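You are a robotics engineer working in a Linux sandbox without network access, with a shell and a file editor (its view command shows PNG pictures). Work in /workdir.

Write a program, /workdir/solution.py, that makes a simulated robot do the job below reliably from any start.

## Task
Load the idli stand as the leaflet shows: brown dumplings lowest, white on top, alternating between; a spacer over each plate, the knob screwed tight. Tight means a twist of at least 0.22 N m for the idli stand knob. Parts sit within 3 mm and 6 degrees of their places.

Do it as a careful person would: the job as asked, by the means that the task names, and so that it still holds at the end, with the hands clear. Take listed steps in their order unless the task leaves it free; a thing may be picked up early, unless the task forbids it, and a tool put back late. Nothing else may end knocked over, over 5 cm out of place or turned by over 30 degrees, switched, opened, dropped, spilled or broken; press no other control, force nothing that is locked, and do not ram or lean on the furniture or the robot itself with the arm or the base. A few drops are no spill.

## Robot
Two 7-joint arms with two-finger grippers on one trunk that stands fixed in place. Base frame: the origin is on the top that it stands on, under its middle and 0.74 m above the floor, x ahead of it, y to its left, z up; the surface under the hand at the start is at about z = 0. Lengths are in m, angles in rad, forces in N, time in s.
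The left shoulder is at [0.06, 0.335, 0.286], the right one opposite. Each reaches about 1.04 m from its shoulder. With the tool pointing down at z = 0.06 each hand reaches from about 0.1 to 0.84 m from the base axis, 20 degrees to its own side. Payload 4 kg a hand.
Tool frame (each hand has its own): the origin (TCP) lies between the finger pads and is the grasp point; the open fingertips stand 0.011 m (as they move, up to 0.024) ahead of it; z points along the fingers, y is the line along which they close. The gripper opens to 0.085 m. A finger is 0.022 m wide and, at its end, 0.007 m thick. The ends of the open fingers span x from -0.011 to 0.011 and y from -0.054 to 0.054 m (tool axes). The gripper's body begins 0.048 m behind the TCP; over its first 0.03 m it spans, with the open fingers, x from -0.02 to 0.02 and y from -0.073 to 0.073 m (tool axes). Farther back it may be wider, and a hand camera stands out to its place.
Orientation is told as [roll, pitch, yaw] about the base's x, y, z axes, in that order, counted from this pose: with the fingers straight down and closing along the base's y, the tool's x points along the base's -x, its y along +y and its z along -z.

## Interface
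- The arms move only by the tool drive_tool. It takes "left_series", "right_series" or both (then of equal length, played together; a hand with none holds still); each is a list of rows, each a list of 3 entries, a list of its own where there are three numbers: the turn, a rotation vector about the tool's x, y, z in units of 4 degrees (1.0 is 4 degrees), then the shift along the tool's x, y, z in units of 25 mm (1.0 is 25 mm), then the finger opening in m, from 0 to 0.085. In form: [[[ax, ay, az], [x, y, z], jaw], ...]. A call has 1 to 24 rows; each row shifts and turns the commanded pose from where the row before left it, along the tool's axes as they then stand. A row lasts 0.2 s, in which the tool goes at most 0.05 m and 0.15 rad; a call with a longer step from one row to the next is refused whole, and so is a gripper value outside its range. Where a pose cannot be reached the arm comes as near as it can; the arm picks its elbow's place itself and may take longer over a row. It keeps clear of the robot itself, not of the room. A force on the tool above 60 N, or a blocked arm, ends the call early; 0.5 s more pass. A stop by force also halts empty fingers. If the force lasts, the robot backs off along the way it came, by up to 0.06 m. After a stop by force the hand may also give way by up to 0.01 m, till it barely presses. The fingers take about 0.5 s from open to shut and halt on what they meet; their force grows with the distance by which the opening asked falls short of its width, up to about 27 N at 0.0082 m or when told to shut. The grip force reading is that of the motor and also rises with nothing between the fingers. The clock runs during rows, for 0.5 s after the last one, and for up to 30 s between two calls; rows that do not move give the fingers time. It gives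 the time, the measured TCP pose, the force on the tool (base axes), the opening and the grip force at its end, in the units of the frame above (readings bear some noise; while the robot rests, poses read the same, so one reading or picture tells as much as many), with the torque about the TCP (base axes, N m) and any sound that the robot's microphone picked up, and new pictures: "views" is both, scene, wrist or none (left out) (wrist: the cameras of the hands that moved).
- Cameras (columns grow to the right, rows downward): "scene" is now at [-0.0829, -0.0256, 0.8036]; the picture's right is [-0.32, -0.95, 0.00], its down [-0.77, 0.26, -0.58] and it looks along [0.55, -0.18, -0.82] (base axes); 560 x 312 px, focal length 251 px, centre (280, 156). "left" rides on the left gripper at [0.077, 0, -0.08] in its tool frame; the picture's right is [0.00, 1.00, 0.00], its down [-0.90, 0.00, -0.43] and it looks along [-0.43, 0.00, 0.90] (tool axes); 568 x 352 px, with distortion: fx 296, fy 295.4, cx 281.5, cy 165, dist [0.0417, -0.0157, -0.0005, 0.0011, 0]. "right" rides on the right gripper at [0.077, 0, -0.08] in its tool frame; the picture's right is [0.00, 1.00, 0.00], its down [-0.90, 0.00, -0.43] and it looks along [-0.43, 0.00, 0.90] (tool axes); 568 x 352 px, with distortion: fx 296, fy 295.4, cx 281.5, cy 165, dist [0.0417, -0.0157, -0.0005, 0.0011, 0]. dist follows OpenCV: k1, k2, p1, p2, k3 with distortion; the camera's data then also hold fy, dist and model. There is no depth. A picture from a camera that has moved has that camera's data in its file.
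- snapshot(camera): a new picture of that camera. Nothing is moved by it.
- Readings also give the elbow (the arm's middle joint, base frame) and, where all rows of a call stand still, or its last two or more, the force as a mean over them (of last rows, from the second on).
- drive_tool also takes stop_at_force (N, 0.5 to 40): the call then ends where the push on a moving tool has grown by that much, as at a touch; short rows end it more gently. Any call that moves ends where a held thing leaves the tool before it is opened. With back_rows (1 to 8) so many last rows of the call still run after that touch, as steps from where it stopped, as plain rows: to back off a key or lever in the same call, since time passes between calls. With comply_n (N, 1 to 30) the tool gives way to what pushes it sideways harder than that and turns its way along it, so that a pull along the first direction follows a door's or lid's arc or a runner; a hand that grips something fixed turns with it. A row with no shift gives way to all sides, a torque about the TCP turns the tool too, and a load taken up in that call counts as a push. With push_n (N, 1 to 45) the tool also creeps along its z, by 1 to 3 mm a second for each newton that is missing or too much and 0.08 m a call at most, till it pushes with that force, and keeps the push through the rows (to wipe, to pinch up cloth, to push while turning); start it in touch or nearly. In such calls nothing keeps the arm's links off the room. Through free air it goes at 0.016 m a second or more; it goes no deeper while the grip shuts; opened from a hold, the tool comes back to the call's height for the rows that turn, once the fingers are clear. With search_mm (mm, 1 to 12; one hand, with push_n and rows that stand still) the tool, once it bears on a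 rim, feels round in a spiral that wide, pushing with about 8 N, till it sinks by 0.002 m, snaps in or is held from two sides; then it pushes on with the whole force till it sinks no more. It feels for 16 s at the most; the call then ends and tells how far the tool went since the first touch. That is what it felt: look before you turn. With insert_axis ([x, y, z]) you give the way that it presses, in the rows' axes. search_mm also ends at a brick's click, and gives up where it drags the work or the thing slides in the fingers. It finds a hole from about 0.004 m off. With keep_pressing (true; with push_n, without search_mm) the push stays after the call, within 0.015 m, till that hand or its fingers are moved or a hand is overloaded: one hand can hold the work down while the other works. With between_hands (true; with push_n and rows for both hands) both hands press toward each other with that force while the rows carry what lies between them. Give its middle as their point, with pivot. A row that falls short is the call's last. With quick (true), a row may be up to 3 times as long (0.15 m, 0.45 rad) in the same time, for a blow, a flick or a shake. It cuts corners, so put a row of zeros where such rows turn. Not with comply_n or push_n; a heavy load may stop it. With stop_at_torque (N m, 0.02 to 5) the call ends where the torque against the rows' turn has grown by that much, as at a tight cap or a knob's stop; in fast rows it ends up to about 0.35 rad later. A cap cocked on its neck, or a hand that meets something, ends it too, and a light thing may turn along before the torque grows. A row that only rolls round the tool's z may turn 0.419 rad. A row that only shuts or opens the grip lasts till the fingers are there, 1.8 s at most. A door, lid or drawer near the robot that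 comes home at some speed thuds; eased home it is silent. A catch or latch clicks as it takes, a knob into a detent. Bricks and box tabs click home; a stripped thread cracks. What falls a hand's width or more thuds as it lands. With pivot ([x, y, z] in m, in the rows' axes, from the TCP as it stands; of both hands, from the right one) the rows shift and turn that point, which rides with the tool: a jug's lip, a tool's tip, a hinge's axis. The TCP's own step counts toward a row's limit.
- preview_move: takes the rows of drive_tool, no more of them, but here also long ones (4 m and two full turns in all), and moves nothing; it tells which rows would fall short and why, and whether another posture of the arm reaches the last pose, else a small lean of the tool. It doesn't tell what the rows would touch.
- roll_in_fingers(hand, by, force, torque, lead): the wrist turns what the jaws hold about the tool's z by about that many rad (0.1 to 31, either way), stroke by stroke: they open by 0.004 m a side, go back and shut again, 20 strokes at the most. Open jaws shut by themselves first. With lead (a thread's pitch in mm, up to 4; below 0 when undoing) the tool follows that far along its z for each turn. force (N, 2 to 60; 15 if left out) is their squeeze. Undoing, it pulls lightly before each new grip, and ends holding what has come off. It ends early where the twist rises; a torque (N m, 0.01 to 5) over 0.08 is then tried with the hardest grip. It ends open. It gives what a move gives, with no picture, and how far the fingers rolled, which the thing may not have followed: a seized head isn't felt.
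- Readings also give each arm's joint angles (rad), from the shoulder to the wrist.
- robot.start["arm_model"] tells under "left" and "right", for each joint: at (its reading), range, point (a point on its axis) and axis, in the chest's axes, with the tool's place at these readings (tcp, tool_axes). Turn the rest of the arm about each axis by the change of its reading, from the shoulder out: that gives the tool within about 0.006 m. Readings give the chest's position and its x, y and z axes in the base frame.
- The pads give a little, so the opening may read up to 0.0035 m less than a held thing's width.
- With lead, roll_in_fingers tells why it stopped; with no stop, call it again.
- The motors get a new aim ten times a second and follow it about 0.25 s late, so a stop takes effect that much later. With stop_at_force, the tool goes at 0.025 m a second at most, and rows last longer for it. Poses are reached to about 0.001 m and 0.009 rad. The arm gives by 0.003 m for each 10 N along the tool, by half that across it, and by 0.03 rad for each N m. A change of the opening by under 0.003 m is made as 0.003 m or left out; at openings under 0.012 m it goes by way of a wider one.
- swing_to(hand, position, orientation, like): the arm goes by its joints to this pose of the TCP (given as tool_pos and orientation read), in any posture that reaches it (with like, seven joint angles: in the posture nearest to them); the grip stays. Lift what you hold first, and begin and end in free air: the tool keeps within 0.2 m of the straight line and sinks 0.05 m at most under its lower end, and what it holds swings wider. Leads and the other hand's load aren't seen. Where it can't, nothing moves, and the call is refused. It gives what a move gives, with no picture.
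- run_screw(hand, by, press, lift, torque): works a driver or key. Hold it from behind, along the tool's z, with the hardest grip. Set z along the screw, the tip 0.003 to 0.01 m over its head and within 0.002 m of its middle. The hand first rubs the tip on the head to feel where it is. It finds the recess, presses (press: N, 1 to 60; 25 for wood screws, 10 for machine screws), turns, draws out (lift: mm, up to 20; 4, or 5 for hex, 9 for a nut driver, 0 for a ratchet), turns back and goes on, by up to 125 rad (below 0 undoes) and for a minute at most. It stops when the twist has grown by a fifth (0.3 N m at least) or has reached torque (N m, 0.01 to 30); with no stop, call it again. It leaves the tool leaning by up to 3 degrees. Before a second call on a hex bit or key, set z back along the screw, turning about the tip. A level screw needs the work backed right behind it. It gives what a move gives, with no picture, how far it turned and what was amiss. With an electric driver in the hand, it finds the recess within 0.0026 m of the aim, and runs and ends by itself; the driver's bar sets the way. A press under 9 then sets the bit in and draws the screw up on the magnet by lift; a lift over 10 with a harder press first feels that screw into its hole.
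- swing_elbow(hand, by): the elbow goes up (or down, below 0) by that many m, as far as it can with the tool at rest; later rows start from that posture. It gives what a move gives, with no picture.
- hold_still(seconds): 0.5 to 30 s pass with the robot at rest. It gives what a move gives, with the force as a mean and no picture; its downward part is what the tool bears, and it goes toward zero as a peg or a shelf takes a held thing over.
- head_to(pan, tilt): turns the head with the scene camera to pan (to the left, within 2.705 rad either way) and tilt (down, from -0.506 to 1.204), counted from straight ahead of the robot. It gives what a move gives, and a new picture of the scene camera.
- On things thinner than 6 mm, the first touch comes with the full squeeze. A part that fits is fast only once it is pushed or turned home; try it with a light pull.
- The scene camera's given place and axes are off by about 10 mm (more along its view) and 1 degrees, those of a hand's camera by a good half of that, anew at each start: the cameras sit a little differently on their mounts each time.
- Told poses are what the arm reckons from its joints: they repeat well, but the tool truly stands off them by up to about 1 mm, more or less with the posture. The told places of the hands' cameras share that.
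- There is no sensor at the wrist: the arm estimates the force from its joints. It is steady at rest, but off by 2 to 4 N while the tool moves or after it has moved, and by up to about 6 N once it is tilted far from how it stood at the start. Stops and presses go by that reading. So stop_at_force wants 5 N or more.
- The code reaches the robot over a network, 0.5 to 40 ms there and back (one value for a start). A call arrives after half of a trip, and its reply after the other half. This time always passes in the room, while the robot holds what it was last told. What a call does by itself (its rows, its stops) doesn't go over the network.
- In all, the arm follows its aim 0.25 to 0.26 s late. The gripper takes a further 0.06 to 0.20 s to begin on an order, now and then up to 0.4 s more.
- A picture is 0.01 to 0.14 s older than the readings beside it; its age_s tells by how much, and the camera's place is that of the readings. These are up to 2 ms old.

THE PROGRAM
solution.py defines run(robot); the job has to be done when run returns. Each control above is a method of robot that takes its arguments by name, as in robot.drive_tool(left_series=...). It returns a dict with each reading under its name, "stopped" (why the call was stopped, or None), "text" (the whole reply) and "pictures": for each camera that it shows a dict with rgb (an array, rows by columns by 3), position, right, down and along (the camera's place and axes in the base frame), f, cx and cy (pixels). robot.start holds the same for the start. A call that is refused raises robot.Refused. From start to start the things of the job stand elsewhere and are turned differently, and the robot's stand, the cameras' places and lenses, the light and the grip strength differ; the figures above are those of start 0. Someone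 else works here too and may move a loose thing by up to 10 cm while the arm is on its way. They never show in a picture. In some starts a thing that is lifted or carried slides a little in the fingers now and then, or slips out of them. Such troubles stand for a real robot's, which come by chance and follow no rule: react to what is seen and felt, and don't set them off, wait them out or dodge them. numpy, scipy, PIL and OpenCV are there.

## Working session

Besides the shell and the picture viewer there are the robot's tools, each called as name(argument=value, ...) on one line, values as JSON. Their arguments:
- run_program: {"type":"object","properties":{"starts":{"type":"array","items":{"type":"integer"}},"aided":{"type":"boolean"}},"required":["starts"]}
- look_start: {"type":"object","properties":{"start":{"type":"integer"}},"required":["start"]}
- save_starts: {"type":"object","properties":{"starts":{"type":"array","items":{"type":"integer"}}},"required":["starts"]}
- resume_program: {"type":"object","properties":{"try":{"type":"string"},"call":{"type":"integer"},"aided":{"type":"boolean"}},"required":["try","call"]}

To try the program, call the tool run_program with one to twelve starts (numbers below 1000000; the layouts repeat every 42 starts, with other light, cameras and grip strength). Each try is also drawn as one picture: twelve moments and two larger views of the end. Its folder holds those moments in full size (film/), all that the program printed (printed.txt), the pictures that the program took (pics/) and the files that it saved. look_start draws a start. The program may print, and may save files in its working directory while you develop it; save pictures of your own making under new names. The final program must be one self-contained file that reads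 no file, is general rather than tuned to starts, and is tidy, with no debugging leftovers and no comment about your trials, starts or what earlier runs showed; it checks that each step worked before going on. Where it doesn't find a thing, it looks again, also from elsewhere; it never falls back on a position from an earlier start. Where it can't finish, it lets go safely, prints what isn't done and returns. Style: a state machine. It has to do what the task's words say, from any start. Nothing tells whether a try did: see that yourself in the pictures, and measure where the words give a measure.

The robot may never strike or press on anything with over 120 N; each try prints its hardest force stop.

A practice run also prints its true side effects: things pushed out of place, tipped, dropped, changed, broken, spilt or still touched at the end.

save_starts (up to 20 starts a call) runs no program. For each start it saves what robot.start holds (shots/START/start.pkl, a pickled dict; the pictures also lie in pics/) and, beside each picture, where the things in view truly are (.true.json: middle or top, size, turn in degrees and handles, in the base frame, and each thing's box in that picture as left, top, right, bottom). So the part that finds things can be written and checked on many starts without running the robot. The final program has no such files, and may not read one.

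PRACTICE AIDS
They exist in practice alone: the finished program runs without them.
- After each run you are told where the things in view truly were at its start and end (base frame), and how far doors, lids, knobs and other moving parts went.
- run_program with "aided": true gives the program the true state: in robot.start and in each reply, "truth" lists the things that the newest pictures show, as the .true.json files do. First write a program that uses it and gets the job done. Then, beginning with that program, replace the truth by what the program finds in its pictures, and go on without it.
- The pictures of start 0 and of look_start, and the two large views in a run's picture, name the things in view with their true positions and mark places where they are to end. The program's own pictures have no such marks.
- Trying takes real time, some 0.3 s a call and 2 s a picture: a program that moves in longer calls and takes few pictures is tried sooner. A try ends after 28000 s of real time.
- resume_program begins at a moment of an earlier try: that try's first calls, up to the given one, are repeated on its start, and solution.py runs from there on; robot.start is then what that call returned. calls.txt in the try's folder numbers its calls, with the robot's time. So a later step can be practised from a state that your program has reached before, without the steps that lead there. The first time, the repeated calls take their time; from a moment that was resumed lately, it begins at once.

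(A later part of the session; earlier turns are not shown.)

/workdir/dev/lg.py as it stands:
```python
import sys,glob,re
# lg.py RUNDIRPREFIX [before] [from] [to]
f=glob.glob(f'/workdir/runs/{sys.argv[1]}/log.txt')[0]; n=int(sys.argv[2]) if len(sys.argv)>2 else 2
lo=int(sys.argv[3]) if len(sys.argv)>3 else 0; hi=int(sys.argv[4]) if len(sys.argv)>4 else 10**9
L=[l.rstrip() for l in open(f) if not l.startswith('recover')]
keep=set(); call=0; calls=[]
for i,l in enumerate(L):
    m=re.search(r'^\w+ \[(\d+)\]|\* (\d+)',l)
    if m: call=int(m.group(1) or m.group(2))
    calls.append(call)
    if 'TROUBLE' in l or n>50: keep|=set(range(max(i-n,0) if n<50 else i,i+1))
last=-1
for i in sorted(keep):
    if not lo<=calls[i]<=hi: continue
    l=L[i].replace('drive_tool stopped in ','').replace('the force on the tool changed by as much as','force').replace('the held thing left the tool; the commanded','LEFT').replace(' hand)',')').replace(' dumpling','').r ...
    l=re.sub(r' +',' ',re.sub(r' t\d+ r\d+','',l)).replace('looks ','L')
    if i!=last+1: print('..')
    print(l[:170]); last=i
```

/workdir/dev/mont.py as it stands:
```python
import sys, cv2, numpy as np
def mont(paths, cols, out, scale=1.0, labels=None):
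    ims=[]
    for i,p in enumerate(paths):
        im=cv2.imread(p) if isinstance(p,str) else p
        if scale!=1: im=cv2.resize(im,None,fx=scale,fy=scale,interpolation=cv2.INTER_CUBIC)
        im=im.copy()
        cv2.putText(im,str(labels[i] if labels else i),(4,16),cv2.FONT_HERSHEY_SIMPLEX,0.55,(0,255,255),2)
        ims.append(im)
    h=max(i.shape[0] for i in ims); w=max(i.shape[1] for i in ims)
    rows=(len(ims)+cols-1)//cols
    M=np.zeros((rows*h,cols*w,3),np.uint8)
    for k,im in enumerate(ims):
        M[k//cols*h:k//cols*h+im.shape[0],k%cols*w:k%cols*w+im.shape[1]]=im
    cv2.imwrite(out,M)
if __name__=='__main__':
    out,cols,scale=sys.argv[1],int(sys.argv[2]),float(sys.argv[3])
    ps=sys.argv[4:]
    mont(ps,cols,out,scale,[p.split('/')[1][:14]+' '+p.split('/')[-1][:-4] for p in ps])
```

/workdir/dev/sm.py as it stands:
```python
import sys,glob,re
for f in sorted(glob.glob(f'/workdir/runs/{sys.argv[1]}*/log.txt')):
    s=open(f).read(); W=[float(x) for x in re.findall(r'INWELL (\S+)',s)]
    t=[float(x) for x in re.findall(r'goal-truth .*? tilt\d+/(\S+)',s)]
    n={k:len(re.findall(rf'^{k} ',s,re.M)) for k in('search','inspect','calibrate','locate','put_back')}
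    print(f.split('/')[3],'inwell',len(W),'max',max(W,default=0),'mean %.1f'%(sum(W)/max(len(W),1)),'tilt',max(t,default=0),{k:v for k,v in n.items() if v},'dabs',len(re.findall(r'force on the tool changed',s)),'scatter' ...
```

```bash
cd /workdir/dev; ./py sm.py 055 | cut -c1-170; ./py lg.py 055_start64 3 330 520 | cut -c1-200 | head -40; ./py lg.py 055_start68 99 540 640 | cut -c1-150 | tail -22; grep -h "^screw\|^carry.*" ../runs/055*/log.txt | grep -B1 "^screw" | grep -o "top err.*yaw\|TROUBLE.*" | paste - - | cut -c1-100
```

```text
055_start47 inwell 9 max 2.2 mean 1.1 tilt 0.0 {'search': 5, 'inspect': 5, 'calibrate': 2} dabs 14 scatter ['0.50', '0.37']
055_start57 inwell 10 max 1.1 mean 0.7 tilt 0.0 {'search': 4, 'calibrate': 3} dabs 16 scatter ['0.23', '0.84']
055_start58 inwell 9 max 1.8 mean 1.0 tilt 0.0 {'search': 2, 'inspect': 2, 'calibrate': 1} dabs 19 scatter ['0.28']
055_start60 inwell 9 max 1.1 mean 0.8 tilt 0.0 {'search': 3, 'calibrate': 2} dabs 13 scatter ['0.26', '0.53']
055_start62 inwell 10 max 1.4 mean 0.9 tilt 0.0 {'search': 2, 'calibrate': 2} dabs 18 scatter ['0.39', '1.30']
055_start63 inwell 9 max 1.9 mean 1.2 tilt 0.0 {'search': 2, 'inspect': 1, 'calibrate': 2} dabs 30 scatter ['0.45', '0.58']
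055_start64 inwell 6 max 1.4 mean 1.0 tilt 0.0 {'search': 24, 'inspect': 34, 'calibrate': 2} dabs 17 scatter ['0.27', '0.11']
055_start66 inwell 9 max 1.7 mean 0.9 tilt 0.0 {'search': 7, 'inspect': 8, 'calibrate': 2} dabs 22 scatter ['0.30', '0.44']
055_start67 inwell 11 max 2.9 mean 1.4 tilt 0.0 {'search': 6, 'inspect': 10, 'calibrate': 2} dabs 23 scatter ['0.43', '0.68']
055_start68 inwell 10 max 2.0 mean 1.0 tilt 0.0 {'search': 2, 'calibrate': 2} dabs 22 scatter ['0.54', '0.37']
055_start69 inwell 9 max 2.1 mean 1.0 tilt 180.0 {'search': 7, 'inspect': 9, 'calibrate': 2} dabs 13 scatter ['0.46', '0.37']
055_start70 inwell 11 max 1.3 mean 0.9 tilt 0.0 {'search': 5, 'inspect': 4, 'calibrate': 2} dabs 10 scatter ['0.19', '0.76']
..
carry [401] L80-80 top err [ 1. -0.4 0. ] yaw-0.4 
 seen off [-0. 0.5] 0.5 sup 1.00 shown 1.00 pleats 0.50
check [409] L82-82 goal-truth [ 1. 0.1 -0.5] top [ 0.8 -0.6 0. ] yaw-0.5 INWELL 0.4
choose [410] L83-82 TROUBLE no way found to place brown of tier 2 [('brown', [528.0, 215.0, -3.5], 135)]
check [543] L99-99 goal-truth [11.1 34.3 43.5] top [ 0.3 0.2 -0. ] yaw0.1 
choose [544] L100-99 #18 knob right lean 0/0 cost 0.9 from [425.2 125.3 0. ] to [ 538.3 -127.8 154. ] -> PICK
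 part err n/a
 hold 0.0352 33.5
 load 101 True before n/a after n/a w 0.0347 33.3
carry [553] L101-101 top err [-1. -0.4 -0. ] yaw-0.4 
 * 563 row 3 (right): force [ 539.8 -129.9 198.2] F [-0.5, -2.7, 0.7] Tz -0.05 w 0.0355 33.9
screw [556] L102-102 2nd top err [-5.6 3.6 -0. ] yaw10.8 
 hold 0.0355 33.5
 hold 0.0355 33.6
 hold 0.0352 33.8
 hold 0.0355 34.0
 hold 0.0355 33.2
 hold 0.0355 34.3
 hold 0.0355 33.4
 * 617 row 17 (right): the torque grew by the amount asked; the co [ 540.1 -128.9 188. ] F [-0.3, 1.0, 1.3] Tz -0.16 w 0.0352 33.8
 hold 0.0355 33.5
 * 622 row 6 (right): the torque grew by the amount asked; the com [ 537.6 -128.1 188.4] F [1.1, 1.4, 0.5] Tz -0.07 w 0.0355 33.8
tighten [567] L103-102
check [625] L103-103 goal-truth n/a top [-1.2 -0.9 -0. ] yaw0.3 
choose [626] L104-103 #19 knob right lean 0/0 cost 0.9 from [426.1 120.8 0. ] to [ 538.3 -127.8 154. ] -> FINISH
finish [626] L104-103
top err [-1.7  0.2 -0. ] yaw	top err [ 1.7 -1.6 -0. ] yaw
top err [ 1.   0.5 -0. ] yaw	top err [-0.3  1.8 -0. ] yaw
top err [-0.3 -1.4 -0. ] yaw	top err [ 1.6  1.8 -0. ] yaw
top err [-0.1 -0.5 -0. ] yaw	top err [-0.1  0.1 -0. ] yaw
top err [-0.6 -0.7 -0. ] yaw	top err [-0.6  2.6 -0. ] yaw
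top err [-0.3 -0.1 -0. ] yaw	top err [ 1.   1.6 -0. ] yaw
top err [ 0.9  0.3 -0. ] yaw	top err [-0.1  2.  -0. ] yaw
top err [-0.3  0.  -0. ] yaw	top err [ 0.6  1.2 -0. ] yaw
top err [-1.  -0.4 -0. ] yaw	top err [-5.6  3.6 -0. ] yaw
top err [-0.2 -0.5 -0. ] yaw	top err [ 1.2  0.7 -0. ] yaw
top err [ 1.1  0.5 -0. ] yaw	top err [ 1.4 -0.5 -0. ] yaw
```

View /workdir/runs/055_start64/film.png

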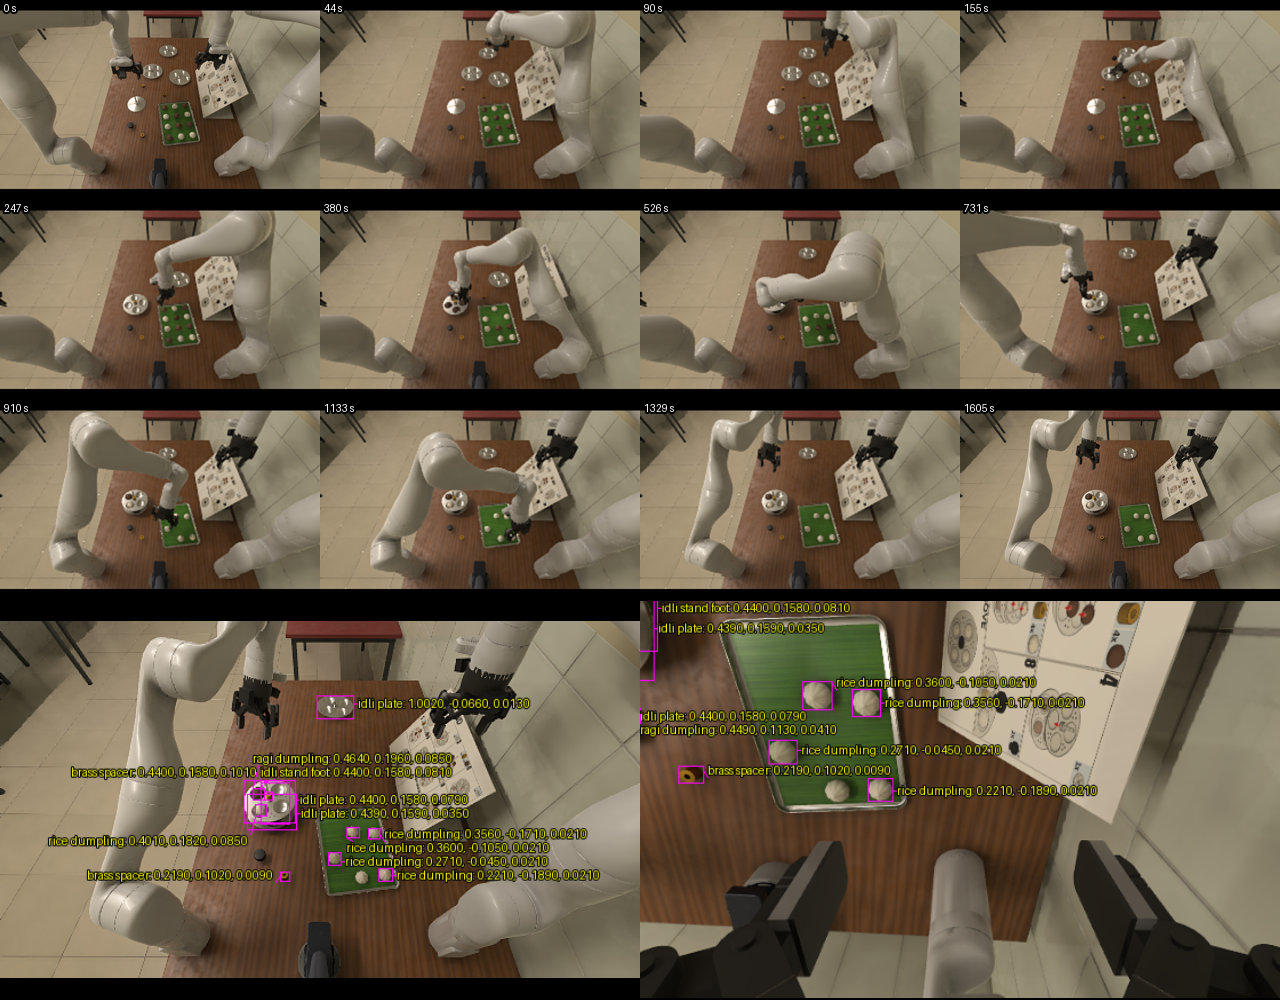

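```bash
cd /workdir/dev; ./py lg.py 055_start64 99 290 560 | grep -v "part err\|hold\|seen off\|load\|^carry.*top err" | cut -c1-150 | sed 's/\[(.brown., \[528.*//' | head -60; ./py lk.py 055_start68 100 101 102 103
```

```text
..
 * 300 row 9 (right): force [433.7 159.4 120.6] F [0.9, 0.5, 1.5] Tz 0.07 w 0.0216 22.2
thread [297] L54-53 plate/spacer [433.8 159. 216.2]
check [303] L54-54 goal-truth [-0.1 -0.7 -0. ] top [-0.1 -0.7 0. ] yaw-0.4 
choose [304] L55-54 #8 brown right lean 10/10 cost 3.3 from [ 279.6 -112.1 4. ] to [464.6 196.1 68. ] -> PICK
 swing off 318 [57.6 2. 18.2] [0.93, 0.79, -0.0, 0.94, 0.04, 1.24, -0.25] [0.935, 0.749, 0.093, 1.019, 0.037, 1.028, -0.433] t: 550.0
left_tool_pos: [0.1508, 0.5616, 0.3991]
left_orientation: [-0.002, -0.011, -1.941]
left_ft_force: [0.5, 1.2, -0.3]
left_wrist_torque: [0.03,
 * 318 swing_to stopped (right): LEFT pose is n ['heard: thud'] [521.5 197.6 243.1] F [-0.2, 0.1, 2.6] Tz -0.07 w 0.0336 0.0
carry [316] L56-55 TROUBLE the right arm's swing was stopped (stopped (right): LEFT pose is now the measured one) 
choose [326] L57-56 #8 brown right lean 10/10 cost 3.3 from [ 280. -113. 4.] to [464.6 196.1 68. ] -> INSPECT
inspect [326] L57-59 white [ 360.1 -105. 16. ] [ 0.1 0. -0.5] 
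choose [334] L60-59 #8 brown right lean 10/10 cost 3.3 from [ 280. -113. 4.] to [464.6 196.1 68. ] -> SEARCH
search [334] L60-60 lacking [0, 0, 0, -1, -1]
choose [336] L61-60 #8 brown right lean 10/10 cost 3.3 from [ 280. -113. 4.] to [464.6 196.1 68. ] -> INSPECT
inspect [336] L61-63 brown [529.8 211.5 17. ] [ 1.8 -3.5 8.5] tilt135/135
choose [345] L64-63 #8 brown right lean 10/10 cost 3.3 from [ 280. -113. 4.] to [464.6 196.1 68. ] -> INSPECT
inspect [345] L64-66 brown [529.8 211.5 17. ] [ 1.8 -3.5 8.5] tilt135/135
choose [352] L67-66 #8 brown left lean 10/10 cost 3.1 from [ 288.6 -180.5 4. ] to [464.3 196.6 68. ] -> CALIBRATE
 mount [-0.44, -0.34, 0.04] [ 0.4 -0.3 -7.4] scatter 0.11 [12, 12, 12, 12, 12, 12, 12]
calibrate [352] L67-74
choose [369] L75-74 #8 brown left lean 10/10 cost 3.1 from [ 288.2 -179.7 4. ] to [464.3 196.6 68. ] -> PICK
 * 377 row 8 (left): LEFT p [ 289.1 -179.8 35.9] F [-2.5, 2.1, -0.5] Tz 0.04 w 0.0351 1.8
check [390] L78-78 goal-truth [ 1.2 0.5 -0.5] top [ 0.4 -0.3 0. ] yaw-0.5 INWELL 1.1
choose [391] L79-78 #9 white left lean 0/0 cost 2.8 from [337.6 -36.7 4. ] to [401.6 182.4 68. ] -> PICK
check [409] L82-82 goal-truth [ 1. 0.1 -0.5] top [ 0.8 -0.6 0. ] yaw-0.5 INWELL 0.4
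choose [410] L83-82 TROUBLE no way found to place brown of tier 2 
choose [413] L83-82
search [413] L83-83 lacking [0, 0, 0, -3, 0]
choose [415] L84-83
inspect [415] L84-86 brown [398.2 13. 12. ] [ -50.8 -100. -24.5] 
choose [423] L87-86
inspect [423] L87-89 brown [398.2 13. 12. ] [ -50.8 -100. -24.5] 
choose [431] L90-89
inspect [431] L90-92 brown [398.2 13. 12. ] [ -50.8 -100. -24.5] 
choose [440] L93-92
inspect [440] L93-95 white [ 360. -105.6 16. ] [ 0. -0.6 -0.5] 
choose [448] L96-95
search [448] L96-96 lacking [0, 0, 0, -3, 0]
choose [451] L97-96
inspect [451] L97-99 brown [240.9 -6.7 12. ] [-153.1 -155.7 -24.5] 
choose [458] L100-99
inspect [458] L100-102 brown [240.9 -6.7 12. ] [-153.1 -155.7 -24.5] 
choose [464] L103-102
inspect [464] L103-105 brown [240.9 -6.7 12. ] [-153.1 -155.7 -24.5] 
choose [472] L106-105
inspect [472] L106-108 white [ 359.5 -104.7 16. ] [-0.5 0.3 -0.5] 
choose [479] L109-108
search [479] L109-110 lacking [0, 0, 0, 0, 0]
choose [483] L111-110
inspect [483] L111-113 white [ 359.9 -105.9 16. ] [-0.1 -0.9 -0.5] 
choose [489] L114-113
search [489] L114-114 lacking [0, 0, 0, -1, 0]
choose [491] L115-114
inspect [491] L115-117 brown [166.7 -56.6 16. ] [-227.3 -205.6 -20.5] 
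choose [499] L118-117
inspect [499] L118-120 white [ 359.8 -104.9 16. ] [-0.2 0.1 -0.5] 
choose [507] L121-120
```

View /workdir/dev/m1.png

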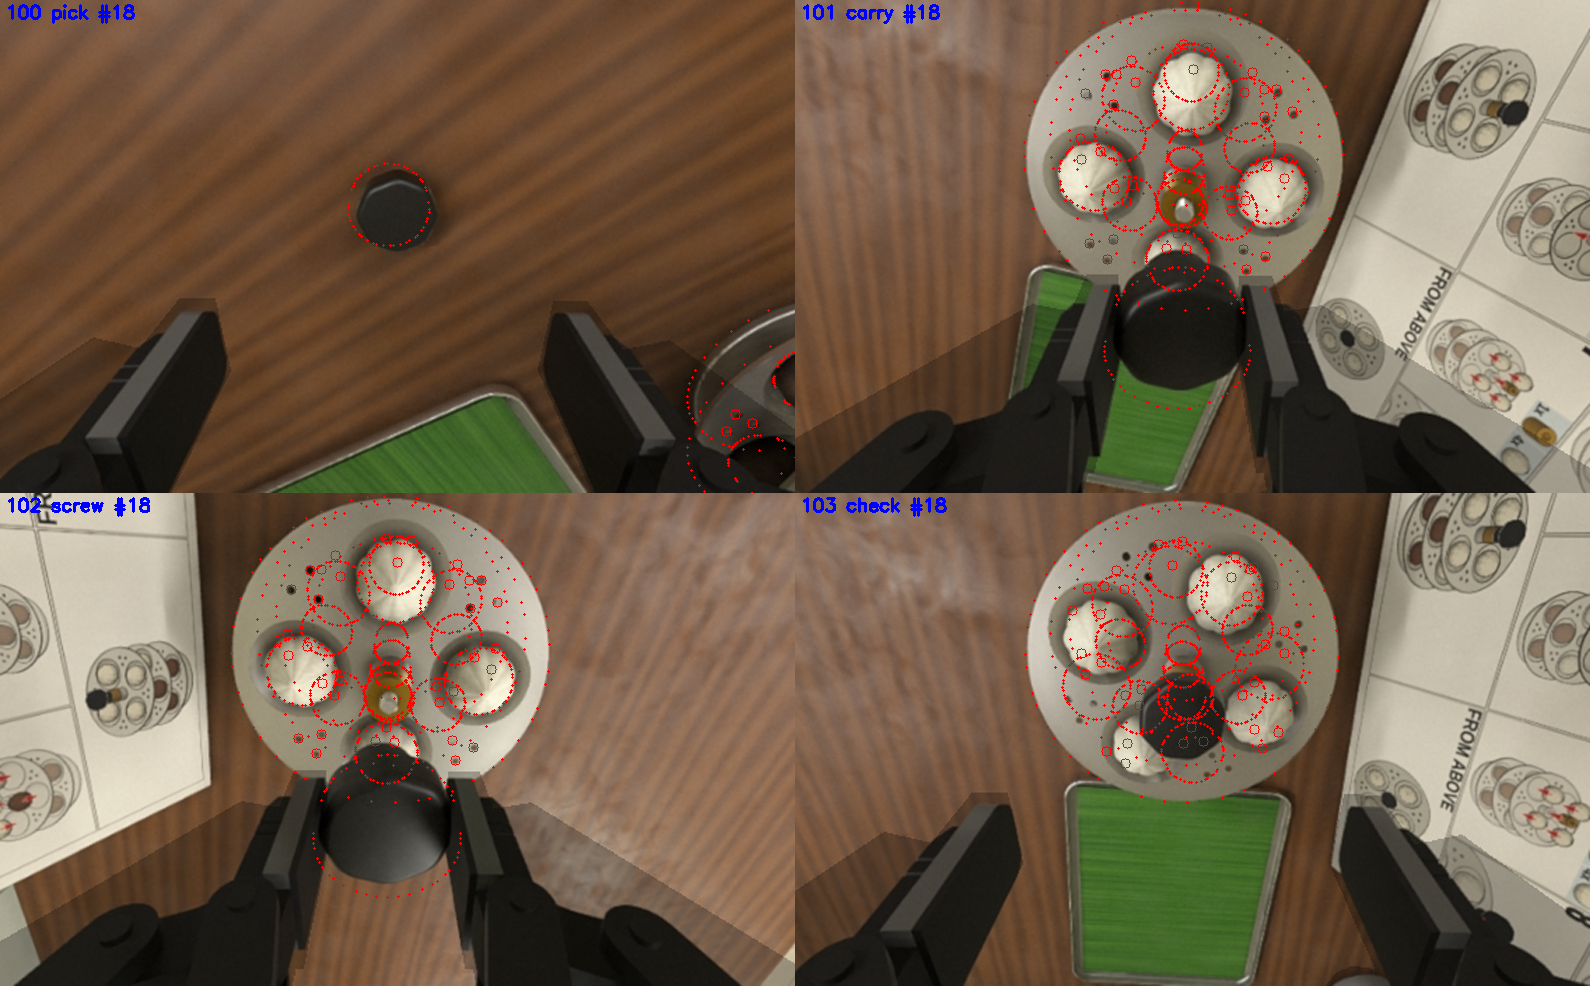

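```bash
cd /workdir; wc -l src/*.py; ls dev | head -100; cat src/a_head.py src/b_arm.py
```

```text
    88 src/a_head.py
   110 src/b_arm.py
    89 src/d_view.py
   122 src/e_room.py
   147 src/f_things.py
   365 src/f_when_seen.py
   161 src/g_plan.py
   370 src/h_world.py
   216 src/k_rig.py
   784 src/m_job.py
  2452 total
at0.py
at1.py
at2.py
at3.py
at4.py
at5.py
at6.py
build.py
c1.py
c2.pkl
c2.py
col.py
core.py
crop.py
d1.py
d2.py
d3.py
d4.py
d5.py
dry.py
e1.py
e2.py
e3.py
ed.py
kn1.py
kn2.py
kn3.py
lay.py
lg.py
lib0.py
lib1.py
lk.py
m1.png
m2.png
meas.py
meas2.py
mont.py
o1.txt
o2.txt
p1.py
p2.py
p3.py
probe_trunk.py
py
q1.py
q2.py
q3.py
sm.py
sp1.py
sp2.py
st.py
t1.py
t2.py
t3.py
t4.py
tab.py
th.py
top.py
tr.py
tri.py
w.py
x0.pkl
x1.py
x10.py
x1b.py
x2.py
x3.py
x4.py
x5.py
x6.py
x7.py
x8.py
x9.py
xb.py
z1.py
z2.py
z3.py
z4.py
z5.py
z6.py
"""Loads the idli stand: three plates, a spacer and four dumplings on each, then the knob.

Layers, from the bottom up: geometry, arm model, obstacles, cameras and detectors, motion,
and the state machine (class Job) that works through the leaflet's steps.
Lengths are in metres and angles in radians, in the robot's base frame unless noted.
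"""
from dataclasses import dataclass, field
from enum import Enum
from functools import cached_property
from itertools import chain, islice, product
from operator import attrgetter, itemgetter

import cv2
import numpy as np
from scipy import ndimage
from scipy.optimize import least_squares
from scipy.sparse.csgraph import dijkstra
from scipy.spatial import cKDTree
from scipy.spatial.transform import Rotation

SIDES = ("left", "right")
UP = np.array([0.0, 0.0, 1.0])
DEG = np.pi / 180


# ---------------------------------------------------------------- geometry

def wrap(angle, period=2 * np.pi):
    return (angle + period / 2) % period - period / 2


def flat(heading):
    """Level unit vector(s) with the given heading."""
    return np.stack([np.cos(heading), np.sin(heading), np.zeros_like(heading)], -1)


def at_height(point, z):
    return np.array([point[0], point[1], z], float)


def gap(a, b):
    """Level distance between two points."""
    return float(np.hypot(a[0] - b[0], a[1] - b[1]))


def bearing(start, end):
    return float(np.arctan2(end[1] - start[1], end[0] - start[0]))


def turn(axis, angle):
    """Rotation matrices about the x (0), y (1) or z (2) axis."""
    angle = np.asarray(angle, float)
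    i, j = (axis + 1) % 3, (axis + 2) % 3
    out = np.zeros(angle.shape + (3, 3))
    out[..., axis, axis] = 1
    out[..., i, i] = out[..., j, j] = np.cos(angle)
    out[..., j, i] = np.sin(angle)
    out[..., i, j] = -np.sin(angle)
    return out


def rotation(vector):
    return Rotation.from_rotvec(vector).as_matrix()


def rotation_vector(matrix):
    return Rotation.from_matrix(matrix).as_rotvec()


def tool_axes(heading, lean):
    """Fingers down, leaned toward the heading; a positive lean puts the camera on top."""
    return turn(2, heading) @ turn(1, np.pi - np.asarray(lean)) @ turn(2, np.pi)


def ring(radius, z, count, phase=0.0):
    return radius * flat(phase + np.arange(count) * 2 * np.pi / count) + z * UP


FINGERS_DOWN = np.diag([-1.0, 1.0, -1.0])


def axes_from_angles(angles):
    return Rotation.from_euler("xyz", angles).as_matrix() @ FINGERS_DOWN


def angles_from_axes(axes):
    return Rotation.from_matrix(axes @ FINGERS_DOWN).as_euler("xyz")


# ---------------------------------------------------------------- arm and hand model

def fingertip(opening):
    """How far the fingertips stand ahead of the TCP at this opening."""
    return np.sqrt(0.057 ** 2 - (opening / 2 - 0.006) ** 2) - 0.033


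def hand_balls(opening):
    """The gripper, its camera and the wrist as balls (x, y, z, radius) in the tool frame."""
    tip, half = fingertip(opening), opening / 2
    balls = []
    for s in (-1, 1):
        balls += [(x, s * (half + 0.0035), tip - back, 0.0037)
                  for x in (-0.008, 0, 0.008) for back in (0.003, 0.013, 0.023)]
        balls += [(0, s * (half + 0.011), tip - 0.036, 0.013),
                  (0, s * (half + 0.020), tip - 0.054, 0.016),
                  (0, s * (0.040 + 0.35 * half), -0.050, 0.016),
                  (0, s * 0.053, -0.070, 0.019),
                  (0, s * 0.020, -0.066, 0.022),
                  (0, s * 0.025, -0.090, 0.022),
                  (0.047, s * 0.026, -0.154, 0.026)]
    balls += [(*point, 0.016) for point in ring(0.023, -0.111, 8)]
    balls += [(0.079, 0, -0.100, 0.021), (0.055, 0, -0.115, 0.015), (0.047, 0, -0.154, 0.026),
              (-0.040, 0, -0.094, 0.019), (-0.040, 0, -0.113, 0.019),
              (0, 0, -0.135, 0.040), (0, 0, -0.170, 0.044), (0, 0, -0.215, 0.048),
              (0, 0, -0.262, 0.055), (0, 0, -0.310, 0.065)]
    return np.array(balls)


def carried(balls, position, axes):
    """Balls given in a frame, for many poses of that frame: (poses, balls, 4)."""
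    centres = position[..., None, :] + balls[:, :3] @ np.swapaxes(axes, -1, -2)
    return np.concatenate([centres, np.broadcast_to(balls[:, 3:], centres.shape[:-1] + (1,))], -1)


class Arm:
    """Closed-form kinematics of one arm; the third joint is the free parameter."""

    def __init__(self, start, side):
        model = start["arm_model"][side]
        points = np.array(model["point"] + [model["tcp"]], float)
        axes = np.array(model["axis"], float)
        tool = np.array(model["tool_axes"], float).T
        for i in reversed(range(7)):
            back = rotation(-model["at"][i] * axes[i] / np.linalg.norm(axes[i]))
            points[i + 1:] = (points[i + 1:] - points[i]) @ back.T + points[i]
            axes[i + 1:] = axes[i + 1:] @ back.T
            tool = back @ tool
        points += start["chest position"]
        self.side = side
        self.sign = np.sign([axes[i, 1 if i % 2 else 2] for i in range(7)])
        self.limits = np.array(model["range"], float)
        self.tool = turn(2, np.arctan2(tool[1, 0], tool[0, 0]))
        self.shoulder = at_height(points[0], points[1, 2])
        self.offsets = points[2, 1] - points[0, 1], points[4, 1] - points[2, 1]
        self.upper, self.fore, self.hand = np.diff(points[[1, 3, 5, 7], 2])

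    def forward(self, joints):
        """TCP, tool axes, elbow and wrist for joint angles (..., 7)."""
        c = np.moveaxis(np.asarray(joints) * self.sign, -1, 0)
        axes = turn(2, c[0])
        elbow = self.shoulder + axes[..., 1] * self.offsets[0]
        axes = axes @ turn(1, c[1]) @ turn(2, c[2])
        elbow = elbow + axes[..., 2] * self.upper
        wrist = elbow + axes[..., 1] * self.offsets[1]
        axes = axes @ turn(1, c[3]) @ turn(2, c[4])
        wrist = wrist + axes[..., 2] * self.fore
        axes = axes @ turn(1, c[5]) @ turn(2, c[6]) @ self.tool
        return wrist + axes[..., 2] * self.hand, axes, elbow, wrist

    def inverse(self, position, axes, twist, flip):
        """Joint angles (nan out of reach) for a pose, a twist of the upper arm and a wrist branch."""
        reach = position - axes[..., 2] * self.hand - self.shoulder
        near, far = self.offsets
        a, b = 2 * self.upper * self.fore, 2 * near * self.fore * np.sin(twist)
        rest = ((reach ** 2).sum(-1) - self.upper ** 2 - self.fore ** 2 - near ** 2 - far ** 2
                - 2 * near * far * np.cos(twist))
        with np.errstate(invalid="ignore"):
            bend = np.arctan2(b, a) + np.arccos(rest / np.hypot(a, b))
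            out = self.fore * np.sin(bend)
            aside = out * np.sin(twist) + far * np.cos(twist) + near
            ahead = np.sqrt(reach[..., 0] ** 2 + reach[..., 1] ** 2 - aside ** 2)
        pan = wrap(np.arctan2(reach[..., 1], reach[..., 0]) - np.arctan2(aside, ahead))
        lift = np.arctan2(ahead, reach[..., 2]) - np.arctan2(
            out * np.cos(twist) - far * np.sin(twist), self.upper + self.fore * np.cos(bend))
        forearm = turn(2, pan) @ turn(1, lift) @ turn(2, twist) @ turn(1, bend)
        m = np.swapaxes(forearm, -1, -2) @ axes @ self.tool.T
        wrist = (np.arctan2(flip * m[..., 1, 2], flip * m[..., 0, 2]),
                 flip * np.arccos(np.clip(m[..., 2, 2], -1, 1)),
                 np.arctan2(flip * m[..., 2, 1], -flip * m[..., 2, 0]))
        return np.stack(np.broadcast_arrays(pan, lift, twist, bend, *wrist), -1) * self.sign

    def slack(self, joints):
        """Distance of the tightest joint from its end."""
        room = np.minimum(joints - self.limits[:, 0], self.limits[:, 1] - joints).min(-1)
        return np.nan_to_num(room, nan=-1.0)

    def link_balls(self, elbow, wrist):
        """The upper arm (first five) and the forearm as balls."""
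        share = np.linspace(0.2, 1, 5)[:, None]
        upper = self.shoulder + share * (elbow[..., None, :] - self.shoulder)
        fore = elbow[..., None, :] + share * (wrist - elbow)[..., None, :]
        centres = np.concatenate([upper, fore], -2)
        return np.concatenate([centres, np.full(centres.shape[:-1] + (1,), 0.065)], -1)

    def balls(self, joints, hand):
        position, axes, elbow, wrist = self.forward(joints)
        return np.concatenate([self.link_balls(elbow, wrist), carried(hand, position, axes)], -2)
```

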